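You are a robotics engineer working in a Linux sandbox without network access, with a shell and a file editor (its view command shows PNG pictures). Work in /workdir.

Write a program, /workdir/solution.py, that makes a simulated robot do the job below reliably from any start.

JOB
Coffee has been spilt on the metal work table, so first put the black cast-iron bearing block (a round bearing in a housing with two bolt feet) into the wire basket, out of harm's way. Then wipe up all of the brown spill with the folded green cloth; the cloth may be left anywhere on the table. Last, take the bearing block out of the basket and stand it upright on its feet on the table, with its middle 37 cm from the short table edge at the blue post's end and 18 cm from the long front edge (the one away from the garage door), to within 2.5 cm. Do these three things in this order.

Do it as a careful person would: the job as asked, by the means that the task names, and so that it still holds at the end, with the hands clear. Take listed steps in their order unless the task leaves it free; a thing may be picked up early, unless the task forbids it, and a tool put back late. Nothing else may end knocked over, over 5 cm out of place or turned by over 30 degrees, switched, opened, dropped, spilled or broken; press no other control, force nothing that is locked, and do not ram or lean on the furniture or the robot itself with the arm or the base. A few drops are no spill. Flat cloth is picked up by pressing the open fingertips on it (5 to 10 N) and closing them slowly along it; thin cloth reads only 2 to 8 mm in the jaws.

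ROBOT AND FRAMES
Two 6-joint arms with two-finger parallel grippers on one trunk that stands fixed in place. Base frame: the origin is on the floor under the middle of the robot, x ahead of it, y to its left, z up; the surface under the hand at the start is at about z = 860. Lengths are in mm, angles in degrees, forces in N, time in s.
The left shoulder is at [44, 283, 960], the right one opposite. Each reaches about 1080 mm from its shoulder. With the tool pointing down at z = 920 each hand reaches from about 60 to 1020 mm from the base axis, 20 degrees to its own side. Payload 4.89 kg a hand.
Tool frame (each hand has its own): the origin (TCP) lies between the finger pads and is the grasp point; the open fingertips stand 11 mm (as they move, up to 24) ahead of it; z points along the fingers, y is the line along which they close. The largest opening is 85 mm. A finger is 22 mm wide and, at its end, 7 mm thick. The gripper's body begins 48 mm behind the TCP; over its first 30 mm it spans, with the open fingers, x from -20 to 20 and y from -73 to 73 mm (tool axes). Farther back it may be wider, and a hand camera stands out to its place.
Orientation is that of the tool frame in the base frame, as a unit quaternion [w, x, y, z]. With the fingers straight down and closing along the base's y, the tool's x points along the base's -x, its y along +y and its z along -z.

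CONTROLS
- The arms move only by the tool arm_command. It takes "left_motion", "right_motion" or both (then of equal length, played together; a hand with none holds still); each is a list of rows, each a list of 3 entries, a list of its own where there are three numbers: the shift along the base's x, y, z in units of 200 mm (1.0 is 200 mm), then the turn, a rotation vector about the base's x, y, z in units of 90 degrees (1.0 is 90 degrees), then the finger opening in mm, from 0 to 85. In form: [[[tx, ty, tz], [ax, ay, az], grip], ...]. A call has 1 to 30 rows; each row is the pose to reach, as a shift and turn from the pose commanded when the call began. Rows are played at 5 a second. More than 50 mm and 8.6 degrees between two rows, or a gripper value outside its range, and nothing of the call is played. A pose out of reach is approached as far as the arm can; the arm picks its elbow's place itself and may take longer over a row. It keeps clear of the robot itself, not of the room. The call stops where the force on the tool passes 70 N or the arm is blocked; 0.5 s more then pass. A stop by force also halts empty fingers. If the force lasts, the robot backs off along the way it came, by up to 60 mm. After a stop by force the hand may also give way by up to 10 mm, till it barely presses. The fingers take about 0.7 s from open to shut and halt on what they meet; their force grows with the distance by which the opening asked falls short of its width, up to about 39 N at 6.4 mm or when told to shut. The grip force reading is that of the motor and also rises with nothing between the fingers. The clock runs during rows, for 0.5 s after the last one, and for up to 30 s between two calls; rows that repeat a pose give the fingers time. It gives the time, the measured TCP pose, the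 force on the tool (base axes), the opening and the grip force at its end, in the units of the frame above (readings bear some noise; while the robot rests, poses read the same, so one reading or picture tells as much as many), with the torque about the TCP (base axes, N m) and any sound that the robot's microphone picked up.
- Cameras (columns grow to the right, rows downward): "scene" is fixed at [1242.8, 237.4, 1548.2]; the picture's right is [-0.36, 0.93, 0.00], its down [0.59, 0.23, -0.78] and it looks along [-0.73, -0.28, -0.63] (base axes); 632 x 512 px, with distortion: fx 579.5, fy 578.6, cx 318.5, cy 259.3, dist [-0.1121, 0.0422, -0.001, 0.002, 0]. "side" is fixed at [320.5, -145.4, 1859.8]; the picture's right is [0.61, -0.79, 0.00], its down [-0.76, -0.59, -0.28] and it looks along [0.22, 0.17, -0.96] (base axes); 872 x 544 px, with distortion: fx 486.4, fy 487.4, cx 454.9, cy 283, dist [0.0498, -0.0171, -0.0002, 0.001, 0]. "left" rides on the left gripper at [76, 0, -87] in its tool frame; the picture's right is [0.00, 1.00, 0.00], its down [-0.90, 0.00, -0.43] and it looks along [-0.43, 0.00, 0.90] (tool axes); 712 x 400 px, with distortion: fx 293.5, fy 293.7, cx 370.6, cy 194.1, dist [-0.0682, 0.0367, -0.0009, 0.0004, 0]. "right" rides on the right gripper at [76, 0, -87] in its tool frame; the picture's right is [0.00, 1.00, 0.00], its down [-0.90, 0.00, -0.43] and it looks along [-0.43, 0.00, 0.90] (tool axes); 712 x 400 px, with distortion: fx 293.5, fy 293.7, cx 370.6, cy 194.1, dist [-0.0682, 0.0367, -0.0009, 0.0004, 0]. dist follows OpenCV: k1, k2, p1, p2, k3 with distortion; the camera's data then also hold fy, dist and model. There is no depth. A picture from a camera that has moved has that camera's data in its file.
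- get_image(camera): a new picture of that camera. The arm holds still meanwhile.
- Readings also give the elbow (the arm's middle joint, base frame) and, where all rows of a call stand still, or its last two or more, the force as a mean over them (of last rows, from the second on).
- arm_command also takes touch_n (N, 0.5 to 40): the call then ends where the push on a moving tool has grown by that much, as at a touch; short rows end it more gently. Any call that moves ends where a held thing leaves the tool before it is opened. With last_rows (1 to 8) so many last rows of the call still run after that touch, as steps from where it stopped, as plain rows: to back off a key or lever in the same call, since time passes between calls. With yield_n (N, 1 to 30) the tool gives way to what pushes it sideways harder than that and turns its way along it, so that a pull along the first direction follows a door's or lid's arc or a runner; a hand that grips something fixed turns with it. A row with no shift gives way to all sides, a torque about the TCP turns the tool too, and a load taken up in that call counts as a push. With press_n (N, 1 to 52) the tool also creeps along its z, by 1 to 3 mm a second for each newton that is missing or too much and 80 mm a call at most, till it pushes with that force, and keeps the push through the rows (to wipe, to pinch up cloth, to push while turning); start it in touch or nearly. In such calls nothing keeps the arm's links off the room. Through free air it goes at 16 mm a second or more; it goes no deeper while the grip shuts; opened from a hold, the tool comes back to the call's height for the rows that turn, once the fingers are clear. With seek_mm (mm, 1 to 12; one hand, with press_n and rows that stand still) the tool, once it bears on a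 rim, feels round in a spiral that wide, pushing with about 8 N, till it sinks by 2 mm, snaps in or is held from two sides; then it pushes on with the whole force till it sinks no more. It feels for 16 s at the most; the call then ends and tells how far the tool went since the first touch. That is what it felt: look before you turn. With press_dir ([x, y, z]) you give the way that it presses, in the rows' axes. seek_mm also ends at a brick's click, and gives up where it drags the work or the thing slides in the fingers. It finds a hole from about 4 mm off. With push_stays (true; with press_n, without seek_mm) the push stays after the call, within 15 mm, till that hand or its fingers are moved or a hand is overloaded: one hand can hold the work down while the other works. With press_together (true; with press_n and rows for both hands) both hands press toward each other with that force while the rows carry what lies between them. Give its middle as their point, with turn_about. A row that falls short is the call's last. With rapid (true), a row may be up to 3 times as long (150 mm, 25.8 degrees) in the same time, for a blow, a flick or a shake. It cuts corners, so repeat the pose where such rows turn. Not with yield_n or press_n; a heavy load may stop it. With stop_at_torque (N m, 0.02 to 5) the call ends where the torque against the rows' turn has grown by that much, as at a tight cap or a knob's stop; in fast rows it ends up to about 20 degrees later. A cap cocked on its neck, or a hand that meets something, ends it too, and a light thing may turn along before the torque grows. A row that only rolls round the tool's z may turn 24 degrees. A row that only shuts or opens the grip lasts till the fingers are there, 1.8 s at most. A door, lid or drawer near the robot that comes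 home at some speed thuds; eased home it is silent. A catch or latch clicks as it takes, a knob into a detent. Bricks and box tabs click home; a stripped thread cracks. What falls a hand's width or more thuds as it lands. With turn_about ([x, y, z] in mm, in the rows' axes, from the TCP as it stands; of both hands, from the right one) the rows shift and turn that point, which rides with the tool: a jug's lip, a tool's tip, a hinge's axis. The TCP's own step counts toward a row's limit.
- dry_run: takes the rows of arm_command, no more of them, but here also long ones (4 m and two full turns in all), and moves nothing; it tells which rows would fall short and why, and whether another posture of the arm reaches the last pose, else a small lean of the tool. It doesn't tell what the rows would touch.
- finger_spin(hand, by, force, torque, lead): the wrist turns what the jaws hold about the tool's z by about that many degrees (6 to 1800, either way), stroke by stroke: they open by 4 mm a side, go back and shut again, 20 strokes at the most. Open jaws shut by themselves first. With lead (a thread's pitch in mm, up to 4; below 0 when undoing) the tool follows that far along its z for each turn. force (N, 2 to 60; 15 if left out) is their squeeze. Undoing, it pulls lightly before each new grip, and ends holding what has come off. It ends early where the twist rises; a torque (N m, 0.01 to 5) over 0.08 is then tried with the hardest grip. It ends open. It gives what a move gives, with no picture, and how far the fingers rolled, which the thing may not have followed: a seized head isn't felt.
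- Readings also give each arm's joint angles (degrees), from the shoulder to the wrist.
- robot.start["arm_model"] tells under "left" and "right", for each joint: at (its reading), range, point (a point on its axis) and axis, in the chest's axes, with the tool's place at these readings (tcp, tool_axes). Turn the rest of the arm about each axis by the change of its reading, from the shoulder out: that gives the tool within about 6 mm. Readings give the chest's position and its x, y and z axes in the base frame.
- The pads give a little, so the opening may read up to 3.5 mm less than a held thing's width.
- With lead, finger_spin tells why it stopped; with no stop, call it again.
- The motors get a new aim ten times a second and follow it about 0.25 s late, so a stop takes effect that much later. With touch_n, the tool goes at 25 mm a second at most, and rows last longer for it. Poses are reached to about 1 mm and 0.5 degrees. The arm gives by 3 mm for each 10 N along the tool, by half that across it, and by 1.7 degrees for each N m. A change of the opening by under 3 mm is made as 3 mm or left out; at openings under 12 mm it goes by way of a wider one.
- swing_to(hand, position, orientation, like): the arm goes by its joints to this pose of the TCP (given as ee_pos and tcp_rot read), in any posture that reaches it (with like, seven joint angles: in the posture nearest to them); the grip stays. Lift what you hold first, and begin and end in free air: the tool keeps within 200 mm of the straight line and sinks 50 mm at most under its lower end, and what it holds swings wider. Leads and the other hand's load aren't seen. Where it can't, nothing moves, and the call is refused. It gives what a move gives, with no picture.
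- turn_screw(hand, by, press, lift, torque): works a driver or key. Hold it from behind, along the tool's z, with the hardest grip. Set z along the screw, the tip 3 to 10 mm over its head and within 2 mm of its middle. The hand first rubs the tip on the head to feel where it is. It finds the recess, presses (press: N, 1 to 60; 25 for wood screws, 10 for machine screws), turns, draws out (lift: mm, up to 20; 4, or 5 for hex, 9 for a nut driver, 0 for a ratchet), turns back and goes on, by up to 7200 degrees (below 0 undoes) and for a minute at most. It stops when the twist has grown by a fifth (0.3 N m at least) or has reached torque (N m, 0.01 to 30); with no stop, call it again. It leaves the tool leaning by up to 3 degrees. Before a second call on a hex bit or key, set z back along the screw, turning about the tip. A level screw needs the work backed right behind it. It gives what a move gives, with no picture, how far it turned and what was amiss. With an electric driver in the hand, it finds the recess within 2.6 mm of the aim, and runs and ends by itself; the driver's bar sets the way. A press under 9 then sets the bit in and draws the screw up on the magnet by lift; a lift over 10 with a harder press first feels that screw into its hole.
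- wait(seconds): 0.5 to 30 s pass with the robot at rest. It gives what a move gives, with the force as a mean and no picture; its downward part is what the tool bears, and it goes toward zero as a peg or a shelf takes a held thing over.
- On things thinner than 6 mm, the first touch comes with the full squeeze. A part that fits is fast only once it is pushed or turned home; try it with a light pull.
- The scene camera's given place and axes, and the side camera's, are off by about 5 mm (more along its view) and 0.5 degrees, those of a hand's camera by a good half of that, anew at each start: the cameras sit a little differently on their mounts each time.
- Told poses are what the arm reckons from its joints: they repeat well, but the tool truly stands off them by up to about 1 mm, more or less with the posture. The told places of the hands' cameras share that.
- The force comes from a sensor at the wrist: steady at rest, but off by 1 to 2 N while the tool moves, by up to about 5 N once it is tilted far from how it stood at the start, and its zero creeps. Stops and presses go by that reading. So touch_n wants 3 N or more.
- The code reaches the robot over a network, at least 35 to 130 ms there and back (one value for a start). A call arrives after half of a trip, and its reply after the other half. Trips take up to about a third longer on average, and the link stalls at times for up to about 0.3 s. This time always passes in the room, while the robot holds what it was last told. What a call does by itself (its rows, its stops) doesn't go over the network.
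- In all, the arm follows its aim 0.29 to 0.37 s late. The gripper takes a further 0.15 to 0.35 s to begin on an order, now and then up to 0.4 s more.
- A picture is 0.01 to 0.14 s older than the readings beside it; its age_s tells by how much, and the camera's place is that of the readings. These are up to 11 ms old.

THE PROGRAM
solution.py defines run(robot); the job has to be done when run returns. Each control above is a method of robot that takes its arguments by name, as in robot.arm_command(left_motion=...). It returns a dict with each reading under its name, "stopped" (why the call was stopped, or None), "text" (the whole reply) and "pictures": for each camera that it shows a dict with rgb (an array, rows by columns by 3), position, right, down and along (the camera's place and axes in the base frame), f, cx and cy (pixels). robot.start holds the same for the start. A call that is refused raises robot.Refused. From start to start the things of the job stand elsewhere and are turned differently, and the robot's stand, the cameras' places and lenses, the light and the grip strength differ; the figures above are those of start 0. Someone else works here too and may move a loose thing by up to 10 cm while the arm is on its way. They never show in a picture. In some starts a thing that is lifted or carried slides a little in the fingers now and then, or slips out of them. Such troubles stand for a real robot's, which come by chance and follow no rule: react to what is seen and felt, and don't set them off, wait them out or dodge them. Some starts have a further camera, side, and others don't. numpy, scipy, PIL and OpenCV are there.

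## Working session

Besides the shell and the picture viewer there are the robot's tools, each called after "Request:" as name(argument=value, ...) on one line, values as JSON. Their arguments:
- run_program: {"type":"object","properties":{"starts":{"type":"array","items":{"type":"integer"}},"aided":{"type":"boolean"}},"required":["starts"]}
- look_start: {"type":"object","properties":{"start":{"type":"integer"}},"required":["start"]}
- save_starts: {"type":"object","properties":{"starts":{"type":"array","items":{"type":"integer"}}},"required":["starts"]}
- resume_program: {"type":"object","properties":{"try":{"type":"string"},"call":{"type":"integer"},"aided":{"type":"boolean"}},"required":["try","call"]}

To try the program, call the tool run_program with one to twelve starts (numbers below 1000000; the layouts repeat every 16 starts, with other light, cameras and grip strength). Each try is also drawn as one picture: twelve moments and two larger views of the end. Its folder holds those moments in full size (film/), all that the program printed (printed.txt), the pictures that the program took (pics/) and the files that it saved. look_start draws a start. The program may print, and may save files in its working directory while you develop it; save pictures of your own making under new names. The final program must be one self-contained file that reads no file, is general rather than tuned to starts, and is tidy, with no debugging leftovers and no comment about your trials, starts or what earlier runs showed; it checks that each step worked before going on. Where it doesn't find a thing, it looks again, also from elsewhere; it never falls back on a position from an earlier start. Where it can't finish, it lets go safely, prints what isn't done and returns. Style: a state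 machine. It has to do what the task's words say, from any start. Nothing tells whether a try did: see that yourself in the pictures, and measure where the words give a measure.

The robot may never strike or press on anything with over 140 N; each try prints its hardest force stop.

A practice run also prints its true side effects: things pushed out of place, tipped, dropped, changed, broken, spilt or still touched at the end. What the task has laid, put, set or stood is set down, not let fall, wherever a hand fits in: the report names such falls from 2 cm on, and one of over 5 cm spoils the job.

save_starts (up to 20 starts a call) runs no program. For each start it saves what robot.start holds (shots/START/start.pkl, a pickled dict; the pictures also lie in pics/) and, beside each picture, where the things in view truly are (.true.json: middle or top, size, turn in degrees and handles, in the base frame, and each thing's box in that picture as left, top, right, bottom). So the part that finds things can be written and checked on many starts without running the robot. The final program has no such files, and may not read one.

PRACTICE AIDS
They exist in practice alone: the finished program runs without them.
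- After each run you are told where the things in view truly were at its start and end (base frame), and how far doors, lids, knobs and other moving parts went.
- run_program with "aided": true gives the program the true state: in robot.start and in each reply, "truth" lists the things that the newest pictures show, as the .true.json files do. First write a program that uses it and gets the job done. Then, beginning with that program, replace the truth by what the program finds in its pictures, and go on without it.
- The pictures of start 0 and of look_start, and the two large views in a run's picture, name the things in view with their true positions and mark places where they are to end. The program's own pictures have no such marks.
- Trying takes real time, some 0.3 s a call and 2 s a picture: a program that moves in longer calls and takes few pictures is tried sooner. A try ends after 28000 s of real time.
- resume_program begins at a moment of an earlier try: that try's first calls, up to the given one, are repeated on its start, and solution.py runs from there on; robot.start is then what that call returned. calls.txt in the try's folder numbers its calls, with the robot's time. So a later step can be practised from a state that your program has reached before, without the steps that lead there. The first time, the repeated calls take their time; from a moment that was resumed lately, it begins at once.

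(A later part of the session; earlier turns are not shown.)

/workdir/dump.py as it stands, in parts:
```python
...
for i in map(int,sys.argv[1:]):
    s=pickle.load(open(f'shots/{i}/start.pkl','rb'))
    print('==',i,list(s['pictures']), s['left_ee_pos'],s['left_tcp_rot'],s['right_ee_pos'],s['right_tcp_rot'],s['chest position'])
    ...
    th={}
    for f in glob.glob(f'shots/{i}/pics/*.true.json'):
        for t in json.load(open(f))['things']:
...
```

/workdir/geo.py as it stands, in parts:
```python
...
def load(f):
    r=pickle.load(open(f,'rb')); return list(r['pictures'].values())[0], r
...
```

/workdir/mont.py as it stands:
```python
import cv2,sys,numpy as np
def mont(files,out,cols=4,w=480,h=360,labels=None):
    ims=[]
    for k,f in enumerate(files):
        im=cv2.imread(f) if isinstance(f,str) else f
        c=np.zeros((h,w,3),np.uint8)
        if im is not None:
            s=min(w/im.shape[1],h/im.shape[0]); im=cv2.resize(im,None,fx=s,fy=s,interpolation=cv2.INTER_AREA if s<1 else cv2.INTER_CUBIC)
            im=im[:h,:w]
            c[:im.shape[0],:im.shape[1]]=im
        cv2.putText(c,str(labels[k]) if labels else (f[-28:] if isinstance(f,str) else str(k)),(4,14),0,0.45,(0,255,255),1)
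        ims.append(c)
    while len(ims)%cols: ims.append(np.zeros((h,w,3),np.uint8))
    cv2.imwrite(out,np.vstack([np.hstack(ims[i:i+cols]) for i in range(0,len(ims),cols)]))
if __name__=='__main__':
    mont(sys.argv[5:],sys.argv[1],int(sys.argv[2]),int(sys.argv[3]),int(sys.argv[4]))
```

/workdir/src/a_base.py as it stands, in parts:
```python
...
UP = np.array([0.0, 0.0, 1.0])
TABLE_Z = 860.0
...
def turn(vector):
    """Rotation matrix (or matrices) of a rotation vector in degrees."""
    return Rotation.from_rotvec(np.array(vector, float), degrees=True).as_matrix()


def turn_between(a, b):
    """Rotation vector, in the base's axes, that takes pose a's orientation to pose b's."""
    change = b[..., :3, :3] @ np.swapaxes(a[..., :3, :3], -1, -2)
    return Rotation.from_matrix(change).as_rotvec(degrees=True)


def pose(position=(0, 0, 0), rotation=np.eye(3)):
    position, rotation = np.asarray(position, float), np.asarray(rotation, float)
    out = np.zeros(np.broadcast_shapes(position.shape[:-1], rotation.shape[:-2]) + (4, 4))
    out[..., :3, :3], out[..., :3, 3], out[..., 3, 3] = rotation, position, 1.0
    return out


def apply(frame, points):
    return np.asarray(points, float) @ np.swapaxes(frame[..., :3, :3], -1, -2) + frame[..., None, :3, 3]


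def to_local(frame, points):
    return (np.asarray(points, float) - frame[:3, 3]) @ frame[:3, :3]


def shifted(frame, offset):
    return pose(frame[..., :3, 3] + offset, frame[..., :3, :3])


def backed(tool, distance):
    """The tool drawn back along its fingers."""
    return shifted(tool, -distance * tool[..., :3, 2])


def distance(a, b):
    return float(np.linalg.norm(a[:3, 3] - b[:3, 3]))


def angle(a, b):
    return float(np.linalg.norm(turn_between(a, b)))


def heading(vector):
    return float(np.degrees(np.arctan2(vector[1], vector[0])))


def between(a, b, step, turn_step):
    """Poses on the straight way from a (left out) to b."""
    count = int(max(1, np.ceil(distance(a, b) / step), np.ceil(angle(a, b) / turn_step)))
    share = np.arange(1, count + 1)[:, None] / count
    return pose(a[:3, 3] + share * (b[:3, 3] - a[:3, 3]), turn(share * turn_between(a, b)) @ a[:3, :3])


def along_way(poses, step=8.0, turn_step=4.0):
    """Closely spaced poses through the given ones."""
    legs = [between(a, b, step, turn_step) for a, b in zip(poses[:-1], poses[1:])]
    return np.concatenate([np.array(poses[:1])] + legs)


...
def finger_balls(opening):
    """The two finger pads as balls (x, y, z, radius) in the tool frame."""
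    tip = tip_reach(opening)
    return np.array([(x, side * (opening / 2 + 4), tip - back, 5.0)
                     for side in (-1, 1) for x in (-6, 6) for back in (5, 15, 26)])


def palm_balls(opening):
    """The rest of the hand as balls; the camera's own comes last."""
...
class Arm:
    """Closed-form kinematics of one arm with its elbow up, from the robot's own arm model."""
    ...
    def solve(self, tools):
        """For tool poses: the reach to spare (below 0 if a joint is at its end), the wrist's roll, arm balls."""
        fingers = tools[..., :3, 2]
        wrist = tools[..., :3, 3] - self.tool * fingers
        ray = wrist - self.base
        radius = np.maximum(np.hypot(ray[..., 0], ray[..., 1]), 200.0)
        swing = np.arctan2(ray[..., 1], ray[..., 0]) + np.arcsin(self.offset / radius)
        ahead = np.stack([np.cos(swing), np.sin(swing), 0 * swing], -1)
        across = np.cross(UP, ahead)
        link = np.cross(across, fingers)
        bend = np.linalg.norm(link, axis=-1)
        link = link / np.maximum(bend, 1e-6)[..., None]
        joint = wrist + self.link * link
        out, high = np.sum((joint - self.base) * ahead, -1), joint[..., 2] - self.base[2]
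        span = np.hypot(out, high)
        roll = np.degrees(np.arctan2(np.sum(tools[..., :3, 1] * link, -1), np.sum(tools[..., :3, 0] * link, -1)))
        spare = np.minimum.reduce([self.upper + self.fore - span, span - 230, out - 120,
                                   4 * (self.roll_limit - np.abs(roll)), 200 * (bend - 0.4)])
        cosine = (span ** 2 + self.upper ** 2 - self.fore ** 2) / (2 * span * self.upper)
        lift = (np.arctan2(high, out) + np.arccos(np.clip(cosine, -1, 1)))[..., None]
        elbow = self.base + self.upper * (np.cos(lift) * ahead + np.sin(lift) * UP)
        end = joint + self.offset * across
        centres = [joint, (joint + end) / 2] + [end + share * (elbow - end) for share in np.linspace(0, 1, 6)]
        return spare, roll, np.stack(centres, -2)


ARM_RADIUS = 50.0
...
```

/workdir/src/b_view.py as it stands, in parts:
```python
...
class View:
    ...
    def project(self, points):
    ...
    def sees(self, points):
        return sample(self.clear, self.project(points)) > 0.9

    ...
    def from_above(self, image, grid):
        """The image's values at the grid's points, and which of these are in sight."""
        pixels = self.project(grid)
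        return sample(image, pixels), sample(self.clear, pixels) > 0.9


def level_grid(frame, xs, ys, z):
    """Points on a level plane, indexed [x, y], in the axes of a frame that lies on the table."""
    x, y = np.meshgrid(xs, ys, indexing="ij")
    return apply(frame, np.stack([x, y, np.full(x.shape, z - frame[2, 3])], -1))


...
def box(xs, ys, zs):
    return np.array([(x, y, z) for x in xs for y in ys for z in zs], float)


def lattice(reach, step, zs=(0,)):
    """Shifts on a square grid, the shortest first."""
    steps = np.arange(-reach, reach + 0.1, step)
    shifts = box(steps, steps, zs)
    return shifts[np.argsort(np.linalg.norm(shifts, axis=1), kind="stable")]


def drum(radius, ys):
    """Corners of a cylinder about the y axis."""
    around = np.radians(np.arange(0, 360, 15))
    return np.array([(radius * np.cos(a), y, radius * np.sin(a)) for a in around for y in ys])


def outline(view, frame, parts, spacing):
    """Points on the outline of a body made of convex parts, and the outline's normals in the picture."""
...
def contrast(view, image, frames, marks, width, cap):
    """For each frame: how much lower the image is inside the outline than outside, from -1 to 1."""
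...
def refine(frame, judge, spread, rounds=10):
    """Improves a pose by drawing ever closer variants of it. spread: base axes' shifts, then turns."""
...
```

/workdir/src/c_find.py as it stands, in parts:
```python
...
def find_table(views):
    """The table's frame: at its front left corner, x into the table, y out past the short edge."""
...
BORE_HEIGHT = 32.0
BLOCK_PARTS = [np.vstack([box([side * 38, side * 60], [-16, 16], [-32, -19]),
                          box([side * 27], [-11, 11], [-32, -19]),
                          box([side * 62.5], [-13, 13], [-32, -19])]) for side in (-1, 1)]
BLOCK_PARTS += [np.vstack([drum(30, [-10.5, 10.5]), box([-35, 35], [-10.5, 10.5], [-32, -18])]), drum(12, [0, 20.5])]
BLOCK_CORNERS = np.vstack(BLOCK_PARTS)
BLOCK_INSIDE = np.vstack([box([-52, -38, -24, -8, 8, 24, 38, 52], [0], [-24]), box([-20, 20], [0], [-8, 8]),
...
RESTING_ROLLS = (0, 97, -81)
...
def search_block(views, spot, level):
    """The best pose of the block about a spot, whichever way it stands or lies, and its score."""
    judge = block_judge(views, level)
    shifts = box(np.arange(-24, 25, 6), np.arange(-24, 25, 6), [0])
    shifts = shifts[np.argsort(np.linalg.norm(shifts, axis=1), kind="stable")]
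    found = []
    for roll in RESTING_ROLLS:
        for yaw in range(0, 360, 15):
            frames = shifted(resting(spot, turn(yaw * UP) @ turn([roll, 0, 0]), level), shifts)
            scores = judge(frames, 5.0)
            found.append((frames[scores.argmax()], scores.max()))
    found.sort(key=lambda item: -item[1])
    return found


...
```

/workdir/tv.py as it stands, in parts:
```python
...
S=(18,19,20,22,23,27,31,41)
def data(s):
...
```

```bash
cd /workdir && cat > t3.py <<'E'
from tv import *
import tv
D=[]
for s in S[:6]:
    V,tr,d=data(s); B=np.array(tr['black pillow block bearing']['centre'])-[0,0,1]
    D.append(([V[k] for k in ('B1','B2','B3')],B))
P=dict(L=62.5,W=16,Wc=13,Lc=60,H=13,R=30,y0=-10.5,y1=10.5,ye=20.5,r=12,zc=0,xa=38,xb=27,fl=35,flz=14,w=11)
def parts(p):
    o=[np.vstack([box([s*p['xa'],s*p['Lc']],[-p['W'],p['W']],[-32,-32+p['H']]),box([s*p['xb']],[-p['w'],p['w']],[-32,-32+p['H']]),box([s*p['L']],[-p['Wc'],p['Wc']],[-32,-32+p['H']])]) for s in(-1,1)]
    z=np.array([0,0,p['zc']])
    return o+[np.vstack([drum(p['R'],[p['y0'],p['y1']])+z,box([-p['fl'],p['fl']],[p['y0'],p['y1']],[-32,-32+p['flz']])]),drum(p['r'],[0,p['ye']])+z]
def total(p):
    t=0; pp=parts(p)
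    for vs,B in D:
        fr=pose(B+lattice(2,1),turn(90*UP))
        for v in vs: t+=contrast(v,v.tone,fr,outline(v,fr[0],pp,2.0),0.7,1.0).max()
    return t/18
best=total(P); print(best)
for st in (2,1,1,0.5):
    for k in P:
        for dd in (st,-st):
            for _ in range(4):
                Q=dict(P); Q[k]+=dd; t=total(Q)
                if t>best+2e-4: best,P=t,Q
                else: break
    print(round(best,3),P)
E
time python3 t3.py
```

```text
0.48132761389928713
0.522 {'L': 60.5, 'W': 16, 'Wc': 11, 'Lc': 60, 'H': 13, 'R': 28, 'y0': -10.5, 'y1': 10.5, 'ye': 18.5, 'r': 10, 'zc': 0, 'xa': 38, 'xb': 31, 'fl': 35, 'flz': 12, 'w': 11}
0.559 {'L': 61.5, 'W': 16, 'Wc': 11, 'Lc': 59, 'H': 13, 'R': 29, 'y0': -10.5, 'y1': 9.5, 'ye': 19.5, 'r': 10, 'zc': 0, 'xa': 38, 'xb': 30, 'fl': 35, 'flz': 12, 'w': 11}
0.559 {'L': 61.5, 'W': 16, 'Wc': 11, 'Lc': 59, 'H': 13, 'R': 29, 'y0': -10.5, 'y1': 9.5, 'ye': 19.5, 'r': 10, 'zc': 0, 'xa': 38, 'xb': 30, 'fl': 35, 'flz': 12, 'w': 11}
0.564 {'L': 61.0, 'W': 16, 'Wc': 12.5, 'Lc': 58.5, 'H': 13, 'R': 29, 'y0': -10.5, 'y1': 9.5, 'ye': 19.5, 'r': 10.5, 'zc': 0, 'xa': 38, 'xb': 29.0, 'fl': 35, 'flz': 12, 'w': 10.5}
real	0m4.704s
user	0m4.507s
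sys	0m0.392s
```

```bash
cd /workdir && python3 - <<'E'
s=open('src/c_find.py').read()
i=s.index('BLOCK_PARTS = ['); j=s.index('BLOCK_CORNERS')
s=s[:i]+'''BLOCK_PARTS = [np.vstack([box([side * 38, side * 59], [-16, 16], [-32, -19]),
                          box([side * 29], [-10.5, 10.5], [-32, -19]),
                          box([side * 61.5], [-12.5, 12.5], [-32, -19])]) for side in (-1, 1)]
BLOCK_PARTS += [np.vstack([drum(29, [-10.5, 9.5]), box([-35, 35], [-10.5, 9.5], [-32, -20])]), drum(11, [0, 19.5])]
'''+s[j:]
s=s.replace('''    shifts = box(np.arange(-24, 25, 6), np.arange(-24, 25, 6), [0])
    shifts = shifts[np.argsort(np.linalg.norm(shifts, axis=1), kind="stable")]
''','''    shifts = lattice(24, 6)
''')
s+='''

# ---------------------------------------------------------------- the basket
# Its frame: on the table under its middle, x along the bail.

BASKET_HALF = np.array([124.0, 84.0])
BASKET_FLOOR, BASKET_RIM, BAIL_HEIGHT, BAIL_HALF = 14.0, 71.0, 192.0, 127.0
BASKET_BODY = box([-127, 127], [-87, 87], [BASKET_FLOOR - 2, BASKET_RIM + 1])
BASKET_GRIP = drum(8, [-50, 50])[:, [1, 0, 2]] + BAIL_HEIGHT * UP


def basket_judge(views):
    """Scores poses by the bail's black grip and by the outline of the wire mesh; it stands about upright."""
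    def judge(frames, width):
        total = 0.0
        for view in views:
            grip = outline(view, frames[0], [BASKET_GRIP], 4.0)
            body = outline(view, frames[0], [BASKET_BODY], 7.0)
            total += 0.4 * contrast(view, view.tone, frames, grip, np.clip(width, 2.0, 6.0), 0.8)
            total += 0.6 * contrast(view, view.calm, frames, body, max(width, 4.0), 0.8)
        tilt = np.degrees(np.arccos(np.clip(frames[:, 2, 2], -1, 1)))
        return total / len(views) - 0.006 * tilt - 0.003 * np.abs(frames[:, 2, 3] - TABLE_Z)
    return judge


def settle_basket(views, frame, spread=1.0):
    judge = basket_judge(views)
    upright = pose([*frame[:2, 3], TABLE_Z], turn(heading(frame[:3, 0]) * UP))
    rough, _ = refine(upright, judge, spread * np.array([6, 6, 0, 0, 0, 3]), 6)
    return refine(rough, judge, (3, 3, 2, 1.2, 1.2, 1), 10)


def find_basket(views, table):
    """The basket's pose and score, starting from dark bars at the height of its bail."""
    grid = level_grid(table, np.arange(-60, 420, 3.0), np.arange(-1150, 0, 3.0), TABLE_Z + BAIL_HEIGHT)
    tones, seen = np.moveaxis([view.from_above(view.usual - view.tone, grid) for view in views], 1, 0)
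    dark = (np.sum(np.clip(tones, 0, 0.8) * seen, 0) / np.maximum(seen.sum(0), 1)).astype(np.float32)
    offsets = level_grid(np.eye(4), np.arange(-66, 67, 3.0), np.arange(-66, 67, 3.0), 0)
    yaws, responses = np.arange(0, 180, 7.5), []
    for yaw in yaws:
        along, across, _ = np.moveaxis(np.abs(offsets @ turn(yaw * UP)), -1, 0)
        bar, around = (along < 48) & (across < 7), (along < 64) & (across < 20) & ((along > 54) | (across > 11))
        responses.append(cv2.filter2D(dark, -1, bar / bar.sum() - around / around.sum()))
    best = np.max(responses, 0)
    peaks = np.argwhere(best == ndimage.maximum_filter(best, 15))
    fits = []
    for i, j in peaks[np.argsort(-best[tuple(peaks.T)])[:4]]:
        frame = pose(grid[i, j], table[:3, :3] @ turn(yaws[np.argmax(responses, 0)[i, j]] * UP))
        fits.append(settle_basket([view for view in views if view.sees(grid[i, j])] or views, frame))
    return max(fits, key=lambda fit: fit[1])
'''
open('src/c_find.py','w').write(s)
E
cat > t2.py <<'E'
from tv import *
ims=[]
for s in S:
    V,tr,d=data(s)
    vs=[V[k] for k in ('R1','L1','R2','L2')]
    T=find_table(vs)
    bt=[t for v in d['shots'].values() for t in v['truth'] if t['name'].startswith('wire') and 'centre' in t][0]
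    for ks in (('R1','L1','R2','L2'),('R2',),('R1','R2')):
        t0=time.time()
        F,sc=find_basket([V[k] for k in ks],T)
        print(s,len(ks),'centre',np.round(apply(F,[[0,0,100]])[0]-bt['centre'],1),'grip',np.round(apply(F,[[0,0,192]])[0]-bt['handles'][0],1),'yaw %.1f'%((heading(F[:3,0])-bt['yaw'])%180-90),'tilt %.1f/%s'%(np.degrees(np.arccos(F[2,2])),bt['tilt']),'%.2f %.1fs'%(sc,time.time()-t0))
    if s in (18,22,23):
        v=V['R2']; im=np.hstack([v.rgb[...,::-1],np.dstack([np.clip((v.calm-2)*100,0,255).astype(np.uint8)]*3)]).copy()
        for P in (BASKET_BODY,BASKET_GRIP):
            for q in v.project(apply(F,outline(v,F,[P],7)[0])):
                for o in (0,712): cv2.circle(im,(int(q[0]+o+.5),int(q[1]+.5)),0,(0,0,255),-1)
        ims.append(np.hstack([im[:260,200:520],im[:260,912:1232]]))
mont(ims,'v/a.png',1,1280,520)
E
python3 t2.py
```

```text
18 4 centre [ 0.7 -1.4 -2. ] grip [ 1.1 -0.4 -2. ] yaw 0.1 tilt 0.7/0 0.85 0.4s
18 1 centre [ 0.4 -0.6 -0.4] grip [ 0.9 -0.1 -0.4] yaw -0.3 tilt 0.5/0 0.90 0.4s
18 2 centre [ 0.7 -1.4 -2. ] grip [ 1.1 -0.4 -2. ] yaw 0.1 tilt 0.7/0 0.85 0.4s
19 4 centre [ 1.1  0.4 -1.4] grip [ 1.4  0.2 -1.4] yaw -0.5 tilt 0.2/0 0.75 0.4s
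19 1 centre [2.870e+02 1.451e+02 2.000e-01] grip [2.871e+02 1.449e+02 2.000e-01] yaw -25.0 tilt 0.1/0 0.36 0.4s
19 2 centre [ 1.1  0.4 -1.4] grip [ 1.4  0.2 -1.4] yaw -0.5 tilt 0.2/0 0.75 0.4s
20 4 centre [-1.4 -2.1  0.3] grip [-0.9 -2.1  0.3] yaw 0.3 tilt 0.3/0 0.77 0.4s
20 1 centre [-0.5 -0.5  1. ] grip [-0.5 -2.   0.9] yaw -0.3 tilt 0.9/0 0.83 0.3s
20 2 centre [-1.4 -2.1  0.3] grip [-0.9 -2.1  0.3] yaw 0.3 tilt 0.3/0 0.77 0.5s
22 4 centre [-0.7  0.5  0.7] grip [0.2 0.2 0.6] yaw 0.8 tilt 2.6/3 0.68 0.4s
22 1 centre [-0.1  2.2  4.9] grip [1.1 1.1 4.8] yaw 1.0 tilt 2.5/3 0.72 0.3s
22 2 centre [-0.7  0.5  0.7] grip [0.2 0.2 0.6] yaw 0.8 tilt 2.6/3 0.68 0.4s
23 4 centre [ 0.9 -1.2 -0.2] grip [ 1.5 -0.1 -0.2] yaw 0.4 tilt 0.7/0 0.80 0.4s
23 1 centre [ 1.9  0.2 -0.2] grip [ 1.8  0.  -0.2] yaw 0.4 tilt 0.1/0 0.88 0.3s
23 2 centre [ 1.  -1.2 -0.1] grip [ 1.5 -0.1 -0.1] yaw 0.4 tilt 0.7/0 0.80 0.4s
27 4 centre [-0.3  0.8 -0.4] grip [-0.   0.9 -0.4] yaw -0.2 tilt 0.1/0 0.89 0.4s
27 1 centre [-0.1  1.8 -0.1] grip [-0.   1.1 -0.1] yaw -0.1 tilt 0.4/0 0.89 0.3s
27 2 centre [-0.3  0.8 -0.4] grip [-0.   0.9 -0.4] yaw -0.2 tilt 0.1/0 0.89 0.4s
31 4 centre [ 1.5 -2.4 -0. ] grip [ 1.5 -1.3 -0.1] yaw -0.2 tilt 0.7/0 0.73 0.5s
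31 1 centre [ 2.3 -1.6  0. ] grip [ 1.5 -1.3  0. ] yaw -0.0 tilt 0.5/0 0.80 0.4s
31 2 centre [ 1.5 -2.4 -0. ] grip [ 1.5 -1.3 -0.1] yaw -0.2 tilt 0.7/0 0.73 0.4s
41 4 centre [ 1.5  0.  -1.5] grip [ 1.7 -0.  -1.5] yaw -0.0 tilt 0.2/0 0.73 0.4s
41 1 centre [ 2.878e+02  1.519e+02 -1.000e-01] grip [ 2.886e+02  1.533e+02 -1.000e-01] yaw -11.0 tilt 1.0/0 0.48 0.4s
41 2 centre [ 1.5  0.  -1.5] grip [ 1.7 -0.  -1.5] yaw -0.0 tilt 0.2/0 0.73 0.4s
```

View /workdir/v/a.png

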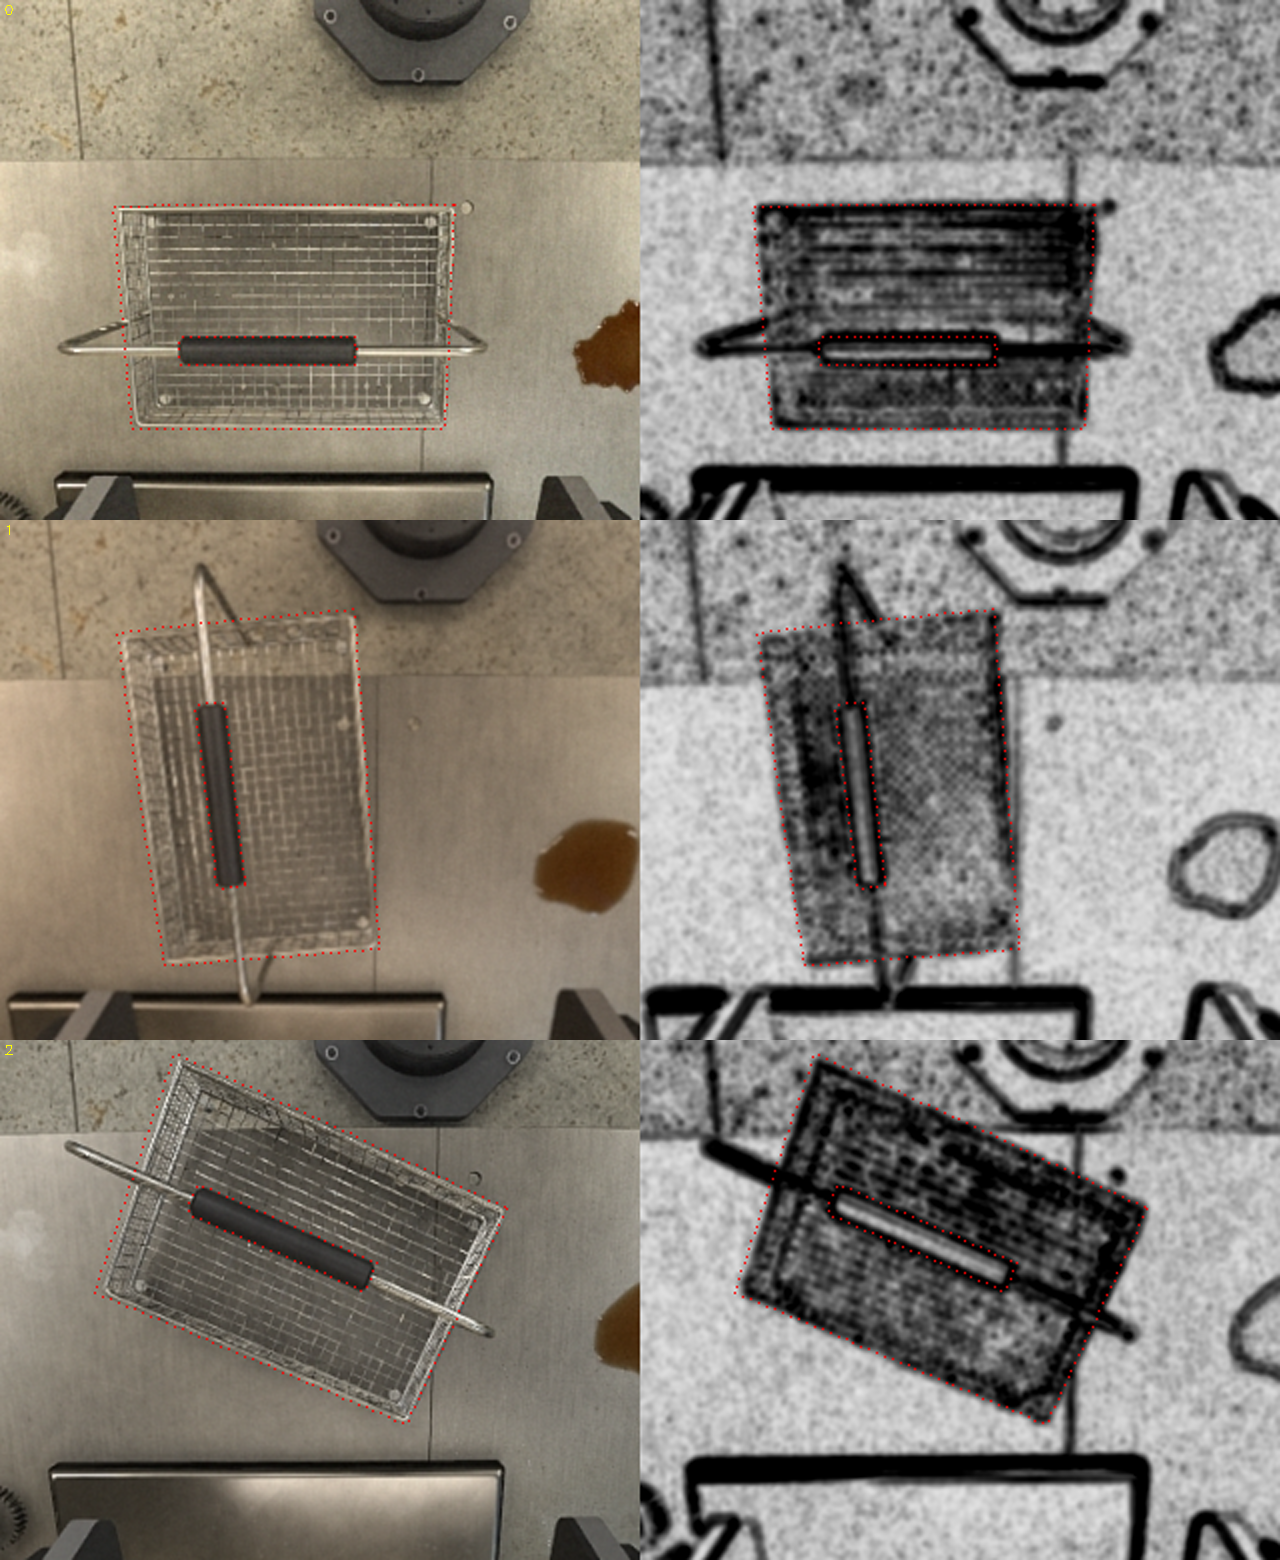

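```bash
cd /workdir
python3 - <<'E'
s=open('/workdir/src/a_base.py').read()
s=s.replace("4 * (self.roll_limit - np.abs(roll))","4 * (self.roll_limit - 8 - np.abs(roll))")
open('/workdir/src/a_base.py','w').write(s)
E
cat > src/d_plan.py <<'E'
# ---------------------------------------------------------------- the room

SPOT = np.array([180.0, -370.0, 0.0])
FREE_DEPTH = ((-860.0, -800.0), (275.0, 340.0))
CLOTH_HALF, CLOTH_HEIGHT = np.array([84.0, 84.0]), 20.0
BLOCK_BALLS = np.array([(x, y, -23, 10) for x in (-53, 53) for y in (-7, 7)]
                       + [(x, 0, -20, 13) for x in (-36, -12, 12, 36)]
                       + [(x, 0, z, 13) for x in (-17, 17) for z in (-3, 15)] + [(0, 0, 18, 13), (0, 8, 0, 13)], float)


def rectangle_gap(x, y, half):
    """Signed distance from a rectangle's border, below 0 inside."""
    dx, dy = np.abs(x) - half[0], np.abs(y) - half[1]
    return np.minimum(np.maximum(dx, dy), 0) + np.sqrt(np.maximum(dx, 0) ** 2 + np.maximum(dy, 0) ** 2)


def coordinates(frame, points):
    return np.moveaxis(to_local(frame, points).astype(np.float32), -1, 0)


def length(*parts):
    return np.sqrt(sum(part ** 2 for part in parts))


class Room:
    """What has been found so far, and how much room it leaves."""

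    def __init__(self, table, basket, cloth, spill):
        self.table, self.basket, self.cloth, self.spill = table, basket, cloth, spill
        self.spot = apply(table, [SPOT])[0]
        self.lane = None

    def wall_gap(self, points):
        """Level distance from the basket's walls, below 0 inside."""
        x, y, _ = coordinates(self.basket, points)
        return rectangle_gap(x, y, BASKET_HALF)

    def ground(self, points):
        """The height of the table, or of the basket's floor, under points."""
        height = points[..., 2] - (coordinates(self.basket, points)[2] - BASKET_FLOOR) / self.basket[2, 2]
        return np.where(self.wall_gap(points) < 0, height, TABLE_Z)

    def edge_gap(self, points):
        """Level distance from the table's front and short edges, below 0 beyond them."""
        x, y, _ = coordinates(self.table, points)
        return np.minimum(x, -y)

    def crowd_gap(self, points):
        """Level distance from the crowded back of the table."""
        x, y, _ = coordinates(self.table, points)
        return np.interp(y, *FREE_DEPTH) - x

    def cloth_gap(self, points):
        x, y, _ = coordinates(self.cloth, points)
        return rectangle_gap(x, y, CLOTH_HALF)

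    def spill_gap(self, points):
        if len(self.spill) == 0:
            return np.full(points.shape[:-1], np.inf)
        centre = self.spill.mean(0)
        return length(*np.moveaxis(points - centre, -1, 0)[:2]) - np.linalg.norm(self.spill - centre, axis=1).max()

    def gap(self, points):
        """Distance from the basket's wires, the cloth and the things at the back of the table."""
        x, y, z = coordinates(self.basket, points)
        walls = length(rectangle_gap(x, y, BASKET_HALF), np.maximum(z - BASKET_RIM, 0)) - 3
        bail = length(rectangle_gap(x, np.maximum(z, 0), (BAIL_HALF - 20, BAIL_HEIGHT - 20)) - 20, y) - 4
        grip = length(np.maximum(np.abs(x) - 50, 0), y, z - BAIL_HEIGHT) - 8
        x, y, z = coordinates(self.table, points)
        heights = np.where(x < 540, 70.0, 220.0)
        if self.lane is not None:
            deep, aside = x - self.lane[0], np.abs(y - self.lane[1])
            heights = np.where((aside < 180) & (deep < 130), 24.0, heights)
            heights = np.where((aside < 80) & (deep < 65), -100.0, heights)
        crowd = length(np.maximum(np.interp(y, *FREE_DEPTH) - x, 0), np.maximum(z - heights, 0))
        cloth = length(np.maximum(self.cloth_gap(points), 0), np.maximum(z - CLOTH_HEIGHT, 0))
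        return np.minimum.reduce([walls, bail, grip, crowd, cloth])

    def open_lane(self, block):
        """A block that stands among the things at the back has a free lane to the front and low neighbours."""
        self.lane = to_local(self.table, block[:3, 3]) if self.crowd_gap(block[:3, 3]) < 40 else None

    def block_room(self, blocks):
        return (self.gap(apply(blocks, BLOCK_BALLS[:, :3])) - BLOCK_BALLS[:, 3]).min(-1)

    def hand_room(self, arm, tools, opening):
        """The least distance of hand and arm from anything; below 0 also where the arm can't reach."""
        spare, _, links = arm.solve(tools)
        room, reached = np.full(spare.shape, -50.0), spare > 10
        balls = np.vstack([finger_balls(opening), palm_balls(opening)])
        centres = np.concatenate([apply(tools[reached], balls[:, :3]), links[reached]], -2)
        radii = np.r_[balls[:, 3], np.full(links.shape[-2], ARM_RADIUS)]
        lowest = (centres[..., 2] - radii).min(-1) - self.ground(tools[reached][:, :3, 3])
        room[reached] = np.minimum((self.gap(centres) - radii).min(-1), 4 * lowest)
        return room


# ---------------------------------------------------------------- grasps

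STANDOFF = 130.0


class Grasp:
    """A hand's hold on the block: the tool's pose in the block's frame, the width there and the opening to come with."""

    def __init__(self, hand, tool, width, opening):
        self.hand, self.tool, self.width, self.opening = hand, tool, width, opening


def grasp_pose(centre, closing, down, lean, depth):
    """The tool with its jaws along one axis, leant about it away from a downward direction."""
    closing = np.array(closing, float)
    down = down - (down @ closing) * closing
    down /= np.linalg.norm(down)
    rotation = turn(-lean * closing) @ np.column_stack([np.cross(closing, down), closing, down])
    return backed(pose(centre, rotation), depth)


def stands(block, within=45):
    return block[2, 2] > np.cos(np.radians(within))


def lies(block):
    return abs(block[2, 1]) > np.cos(np.radians(45))


def levelled(block):
    """The rotation in which the block is carried: upright, or flat on the face that it lies on."""
    if lies(block):
        return turn(heading(block[:3, 0]) * UP) @ turn([RESTING_ROLLS[1 if block[2, 1] > 0 else 2], 0, 0])
    return turn((heading(block[:3, 1]) - 90) * UP)


def grasps_of(block, leans):
    """Holds across the housing's faces or, on a lying block, from its sole to its crown."""
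    down = -levelled(block)[2]
    if lies(block):
        up = np.sign(block[2, 1])
        return [Grasp(hand, grasp_pose([0, 9 * up, -1.5], [0, 0, side], down, lean, 4), 61, 82)
                for hand in HANDS for side in (-1, 1) for lean in leans]
    return [Grasp(hand, grasp_pose([0, 4.5, 0], [0, side, 0], down, lean, 8), 31, 48)
            for hand in HANDS for side in (-1, 1) for lean in leans]


def access(room, arms, grasp, blocks):
    """The room that the open hand has on its way in to the block, and out again."""
    tools = blocks @ grasp.tool
    return np.min([room.hand_room(arms[grasp.hand], backed(tools, back), grasp.opening)
                   for back in np.linspace(0, STANDOFF, 9)], 0)


# ---------------------------------------------------------------- planning a carry

STEP, YAW_STEP = 16.0, 15.0
LIFTS = np.array([15.0, 29.0, 51.0, 73.0, 96.0, 112.0])
TURN_COST, LEG_COST, REGRASP_COST = 1.3, 60.0, 1500.0


def tightness(room, least, easy):
    """0 with ample room, 1 with the least that will do, infinite with less."""
    return np.where(room < least, np.inf, np.clip((easy - room) / (easy - least), 0, 1) ** 2)


def block_cost(room, blocks):
    """What each mm costs with the block there: the more, the worse a slip would end or the less room it has."""
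    centres = blocks[:, :3, 3]
    ends = apply(blocks, box([-55, 0, 55], [0], [-25]))
    height = centres[:, 2] + (BLOCK_CORNERS @ blocks[0, 2, :3]).min() - room.ground(ends).max(1)
    walls, high = room.wall_gap(ends), np.clip((height - 15) / 50, 0, 1)
    inside = walls.max(1) < 0
    brink = np.clip(1 - room.edge_gap(centres) / (60 + 50 * high), 0, 2) ** 2
    cost = 1 + 2 * high + 3 * (~inside & (walls.min(1) < 10)) + 25 * brink * ~inside
    cost += 2 * (room.spill_gap(ends).min(1) < 20) + 4 * (room.cloth_gap(ends).min(1) < 10)
    cost += 4 * high * (room.crowd_gap(ends).min(1) < 20) + 6 * tightness(room.block_room(blocks), 9, 22)
    return np.where(height < 10, np.inf, cost)


def hand_cost(room, arms, grasp, blocks):
    return 6 * tightness(room.hand_room(arms[grasp.hand], blocks @ grasp.tool, grasp.width), 6, 22)


def in_chunks(function, poses):
    return np.concatenate([function(part) for part in np.array_split(poses, len(poses) // 4000 + 1)])


class CarryPlanner:
    """Searches a lattice of block poses, one layer for each grasp, for the safest way to where it should rest."""

    def __init__(self, room, arms, block, grasps):
        self.room, self.arms, self.block, self.grasps = room, arms, block, grasps
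        frame = pose([*room.basket[:2, 3], TABLE_Z], turn(heading(room.basket[:3, 0]) * UP))
        steps = np.arange(-44, 45) * STEP
        places = level_grid(frame, steps, steps, TABLE_Z)
        x, y, _ = coordinates(room.table, places)
        wanted = np.array([to_local(room.table, point) for point in (block[:3, 3], frame[:3, 3], room.spot)])
        cells = np.argwhere((x > -30) & (x < max(wanted[:, 0].max() + 20, 340))
                            & (y > wanted[:, 1].min() - 200) & (y < min(wanted[:, 1].max() + 110, 0)))
        yaws = np.arange(0, 360, YAW_STEP)
        level = levelled(block)
        turns = frame[:3, :3] @ turn((yaws - heading(level[:3, 0]))[:, None] * UP) @ level
        cell, lift, yaw = np.indices((len(cells), len(LIFTS), len(yaws))).reshape(3, -1)
        self.sole = -(BLOCK_CORNERS @ level[2]).min()
        poses = pose(places[tuple(cells[cell].T)] + (LIFTS[lift] + self.sole)[:, None] * UP, turns[yaw])
        cost = in_chunks(lambda part: block_cost(room, part), poses)
        free = np.isfinite(cost)
        self.poses, self.index = poses[free], np.column_stack([cells[cell], lift, yaw])[free]
        self.costs = [cost[free] + in_chunks(lambda part: hand_cost(room, arms, grasp, part), self.poses)
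                      for grasp in grasps]

    def links(self):
        """Pairs of neighbouring poses and the distances between them."""
        turns = int(360 / YAW_STEP)
        numbers = np.full((*(self.index[:, :2].max(0) + 2), len(LIFTS) + 1, turns), -1)
        numbers[tuple(self.index.T)] = np.arange(len(self.index))
        moves = [(x, y, 0, spin) for x, y in ((1, 0), (0, 1), (1, 1), (1, -1)) for spin in (-1, 0, 1)]
        pairs = []
        for move in moves + [(0, 0, 0, 1), (0, 0, 1, 0)]:
            x, y, lift, yaw = (self.index + move).T
            others = numbers[x, y, lift, yaw % turns]
            a = np.flatnonzero(others >= 0)
            shift = np.linalg.norm(self.poses[a, :3, 3] - self.poses[others[a], :3, 3], axis=1)
            pairs.append((a, others[a], np.hypot(shift, move[3] * YAW_STEP * TURN_COST)))
        return [np.concatenate(column) for column in zip(*pairs)]

    def lowered(self, poses):
        centres = poses[..., :3, 3]
        return shifted(poses, (self.room.ground(centres) + self.sole - centres[..., 2])[..., None] * UP)

    def rest_cost(self, grasp, rests):
        room = np.minimum(access(self.room, self.arms, grasp, rests), self.room.block_room(rests) - 3)
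        return 600 * tightness(room, 6, 20)

    def start_links(self, grasp, cost):
        """Lattice poses that the block can be lifted to, and at what cost."""
        raised = pose(self.block[:3, 3], levelled(self.block))
        ease = 600 * tightness(access(self.room, self.arms, grasp, self.block[None])[0], 2, 16)
        offsets = self.poses[:, :3, 3] - raised[:3, 3]
        near = np.flatnonzero((length(*offsets.T[:2]) < 2 * STEP) & (offsets[:, 2] > 5) & np.isfinite(cost))
        if len(near) == 0 or np.isinf(ease):
            return near[:0], np.zeros(0)
        turned = np.linalg.norm(turn_between(raised, self.poses[near]), axis=1)
        effort = 20 * length(*offsets[near].T[:2]) + 10 * turned + 4 * offsets[near, 2]
        return near[turned < 25], (ease + effort)[turned < 25]

    def plan(self, goal_cost):
        """The first grasp and the block's way with it, ending at the goal or where another grasp takes over."""
        room, count = self.room, len(self.poses)
        a, b, lengths = self.links()
        low = np.flatnonzero(self.poses[:, 2, 3] - self.lowered(self.poses)[:, 2, 3] < 23)
        rests = self.lowered(self.poses[low])
        centres, wish = rests[:, :3, 3], goal_cost(rests)
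        relay = ((room.wall_gap(centres) > 70) & (room.edge_gap(centres) > 100) & (room.crowd_gap(centres) > 50)
                 & (room.spill_gap(centres) > 70) & (np.linalg.norm(centres - room.spot, axis=1) > 80)
                 & (self.index[low, :2].sum(1) % 2 == 0))
        stations = len(self.grasps) * count + np.arange(len(low))
        source = len(self.grasps) * count + len(low)
        edges, ends = [], []
        for layer, (grasp, cost) in enumerate(zip(self.grasps, self.costs)):
            first = layer * count
            rest = np.full(len(low), np.inf)
            useful = (relay | np.isfinite(wish)) & np.isfinite(cost[low])
            rest[useful] = in_chunks(lambda part: self.rest_cost(grasp, part), rests[useful])
            near, effort = self.start_links(grasp, cost)
            edges += [(first + a, first + b, lengths * (cost[a] + cost[b]) / 2),
                      (stations[relay], first + low[relay], rest[relay] + REGRASP_COST / 2),
                      (np.full(len(near), source), first + near, effort + 1e5)]
            ends.append((first + low, rest + wish))
        tails, heads, weights = [np.concatenate(column) for column in zip(*edges)]
        keep = np.isfinite(weights)
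        graph = coo_matrix((weights[keep], (tails[keep], heads[keep])), shape=(source + 1,) * 2)
        totals, before = dijkstra(graph.tocsr(), directed=False, indices=source, return_predecessors=True)
        goals, extras = [np.concatenate(column) for column in zip(*ends)]
        if len(goals) == 0 or np.isinf(totals[goals] + extras).all():
            return None
        self.total = (totals[goals] + extras).min() - 1e5
        chain = [goals[np.argmin(totals[goals] + extras)]]
        while before[chain[0]] != source:
            chain.insert(0, before[chain[0]])
        layer = chain[0] // count
        legs = next((k for k, node in enumerate(chain) if node // count != layer), len(chain))
        return self.grasps[layer], self.poses[np.array(chain[:legs]) % count], legs == len(chain)

    def straightened(self, grasp, way):
        """The cheapest choice of corners out of a way's poses."""
        totals, before = [0.0], [0]
        for end in range(1, len(way)):
            legs = [between(way[start], way[end], 7.0, 4.0) for start in range(end)]
            poses = np.concatenate(legs)
            costs = block_cost(self.room, poses) + hand_cost(self.room, self.arms, grasp, poses)
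            means = [part.mean() for part in np.split(costs, np.cumsum([len(leg) for leg in legs])[:-1])]
            means[-1] = min(means[-1], 50.0)
            options = [totals[start] + LEG_COST + means[start] * (1 + np.hypot(
                distance(way[start], way[end]), TURN_COST * angle(way[start], way[end]))) for start in range(end)]
            totals.append(min(options))
            before.append(int(np.argmin(options)))
        corners = [len(way) - 1]
        while corners[0]:
            corners.insert(0, before[corners[0]])
        return [way[k] for k in corners]
E
cat > tp.py <<'E'
import pickle,json,glob,time,sys
for f in sorted(glob.glob('src/[a-d]_*.py')): exec(open(f).read())
def layout(i):
    s=pickle.load(open(f'shots/{i}/start.pkl','rb')); th={}
    for f in glob.glob(f'shots/{i}/pics/*.true.json'):
        for t in json.load(open(f))['things']: th[t['name'][:5]+('_top' if 'top' in t else '')]=t
    st=th['table_top']['top']; table=pose([st[0]-135,st[1]+784,860])
    b=th['wire ']; basket=pose([*b['centre'][:2],860],turn((b['yaw']+90)*UP))
    c=th['folde']; cloth=pose([*c['centre'][:2],860],turn(c['yaw']*UP))
    k=th['black']; block=pose([*k['centre'][:2],892],turn(90*UP))
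    spill=apply(table,[[160+45*np.cos(a),-314+45*np.sin(a),0] for a in np.arange(0,6.3,0.3)])
    return s,Room(table,basket,cloth,spill),block
def show(room,arms,P,res):
    g,way,final=res; way=P.straightened(g,way)
    D=along_way(way)
    print('    ',g.hand,'final' if final else 'RELAY','cost %.0f'%P.total,'hand %.0f block %.0f edge %.0f'%(room.hand_room(arms[g.hand],D@g.tool,31).min(),room.block_room(D).min(),room.edge_gap(D[:,:3,3]).min()),
      ' '.join('(%d,%d,%d|%d)'%(*to_local(room.table,w[:3,3])[:2],w[2,3]-892,heading((w@g.tool)[:3,2])) for w in way))
    r=P.lowered(way[-1]); print('        rest in basket frame',np.round(to_local(room.basket,r[:3,3])),'yaw %.0f'%(heading((r@g.tool)[:3,2])-heading(room.basket[:3,0])),'access %.0f'%access(room,arms,g,r[None])[0]) if room.wall_gap(r[:3,3])<0 else None
    return r,final
if __name__=='__main__':
  for i in map(int,sys.argv[1:]):
    s,room,block=layout(i); arms={h:Arm(s,h) for h in HANDS}
    print(i,'basket',np.round(to_local(room.table,room.basket[:3,3])[:2]),round(heading(room.basket[:3,0])%180),'table',room.table[:2,3])
    def inb(r): return np.where(room.wall_gap(r[:,:3,3])<-20,3*np.linalg.norm((r[:,:3,3]-room.basket[:3,3])[:,:2],axis=1),np.inf)
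    def spot(r):
        d=np.linalg.norm((r[:,:3,3]-room.spot)[:,:2],axis=1); return np.where(d<13,d,np.inf)
    for goal in (inb,spot):
        for _ in range(2):
            t0=time.time(); room.open_lane(block)
            P=CarryPlanner(room,arms,block,grasps_of(block,[40])); t1=time.time(); res=P.plan(goal)
            if res is None: print('    NONE'); break
            t2=time.time(); block,final=show(room,arms,P,res)
            if i==0: print('    t',round(t1-t0,1),round(t2-t1,1),round(time.time()-t2,1),len(P.poses))
            if final: break
        room.spill=room.spill[:0]
E
/usr/bin/time -v python3 tp.py 0 1 2>&1 | egrep -v "^\s+(Page|Swaps|File|Sock|Sign|Vol|Invol|Average|Major|Minor|Exit|Percent|System|Command|User)"
```

```text
bash: line 436: /usr/bin/time: No such file or directory
```

```bash
cd /workdir && echo "  import resource; print('MB',resource.getrusage(0).ru_maxrss/1024)" >> tp.py && time python3 tp.py 0 1
```

```text
0 basket [ 109. -643.] 103 table [440. 364.]
     right final cost 2360 hand 8 block 18 edge 113 (436,-353,15|88) (444,-319,15|-1) (308,-367,15|-77) (296,-386,15|-92) (257,-575,15|-92) (233,-614,96|-92) (112,-658,96|-152) (112,-658,29|-152)
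        rest in basket frame [16. -0. 46.] yaw -75 access 21
    t 1.6 0.6 0.4 99024
     right final cost 1636 hand 11 block 21 edge 113 (112,-658,96|-152) (233,-614,96|-91) (250,-544,15|-77) (179,-380,15|-77)
    t 1.2 0.5 0.1 74085
1 basket [ 130. -624.] 90 table [440. 364.]
     left final cost 2467 hand 12 block 14 edge 82 (418,-352,15|-90) (274,-384,15|-60) (226,-416,15|-30) (114,-416,15|-45) (98,-416,73|-60) (82,-432,96|-75) (82,-464,96|-75) (82,-512,96|-45) (130,-576,96|0) (130,-624,29|0)
        rest in basket frame [ 0.  0. 46.] yaw -90 access 24
     right final cost 2016 hand 12 block 14 edge 82 (130,-624,29|0) (130,-576,96|0) (82,-512,96|-45) (82,-464,96|-75) (82,-432,96|-75) (178,-368,15|-75)
MB 495.22265625
real	0m8.399s
user	0m7.730s
sys	0m0.716s
```

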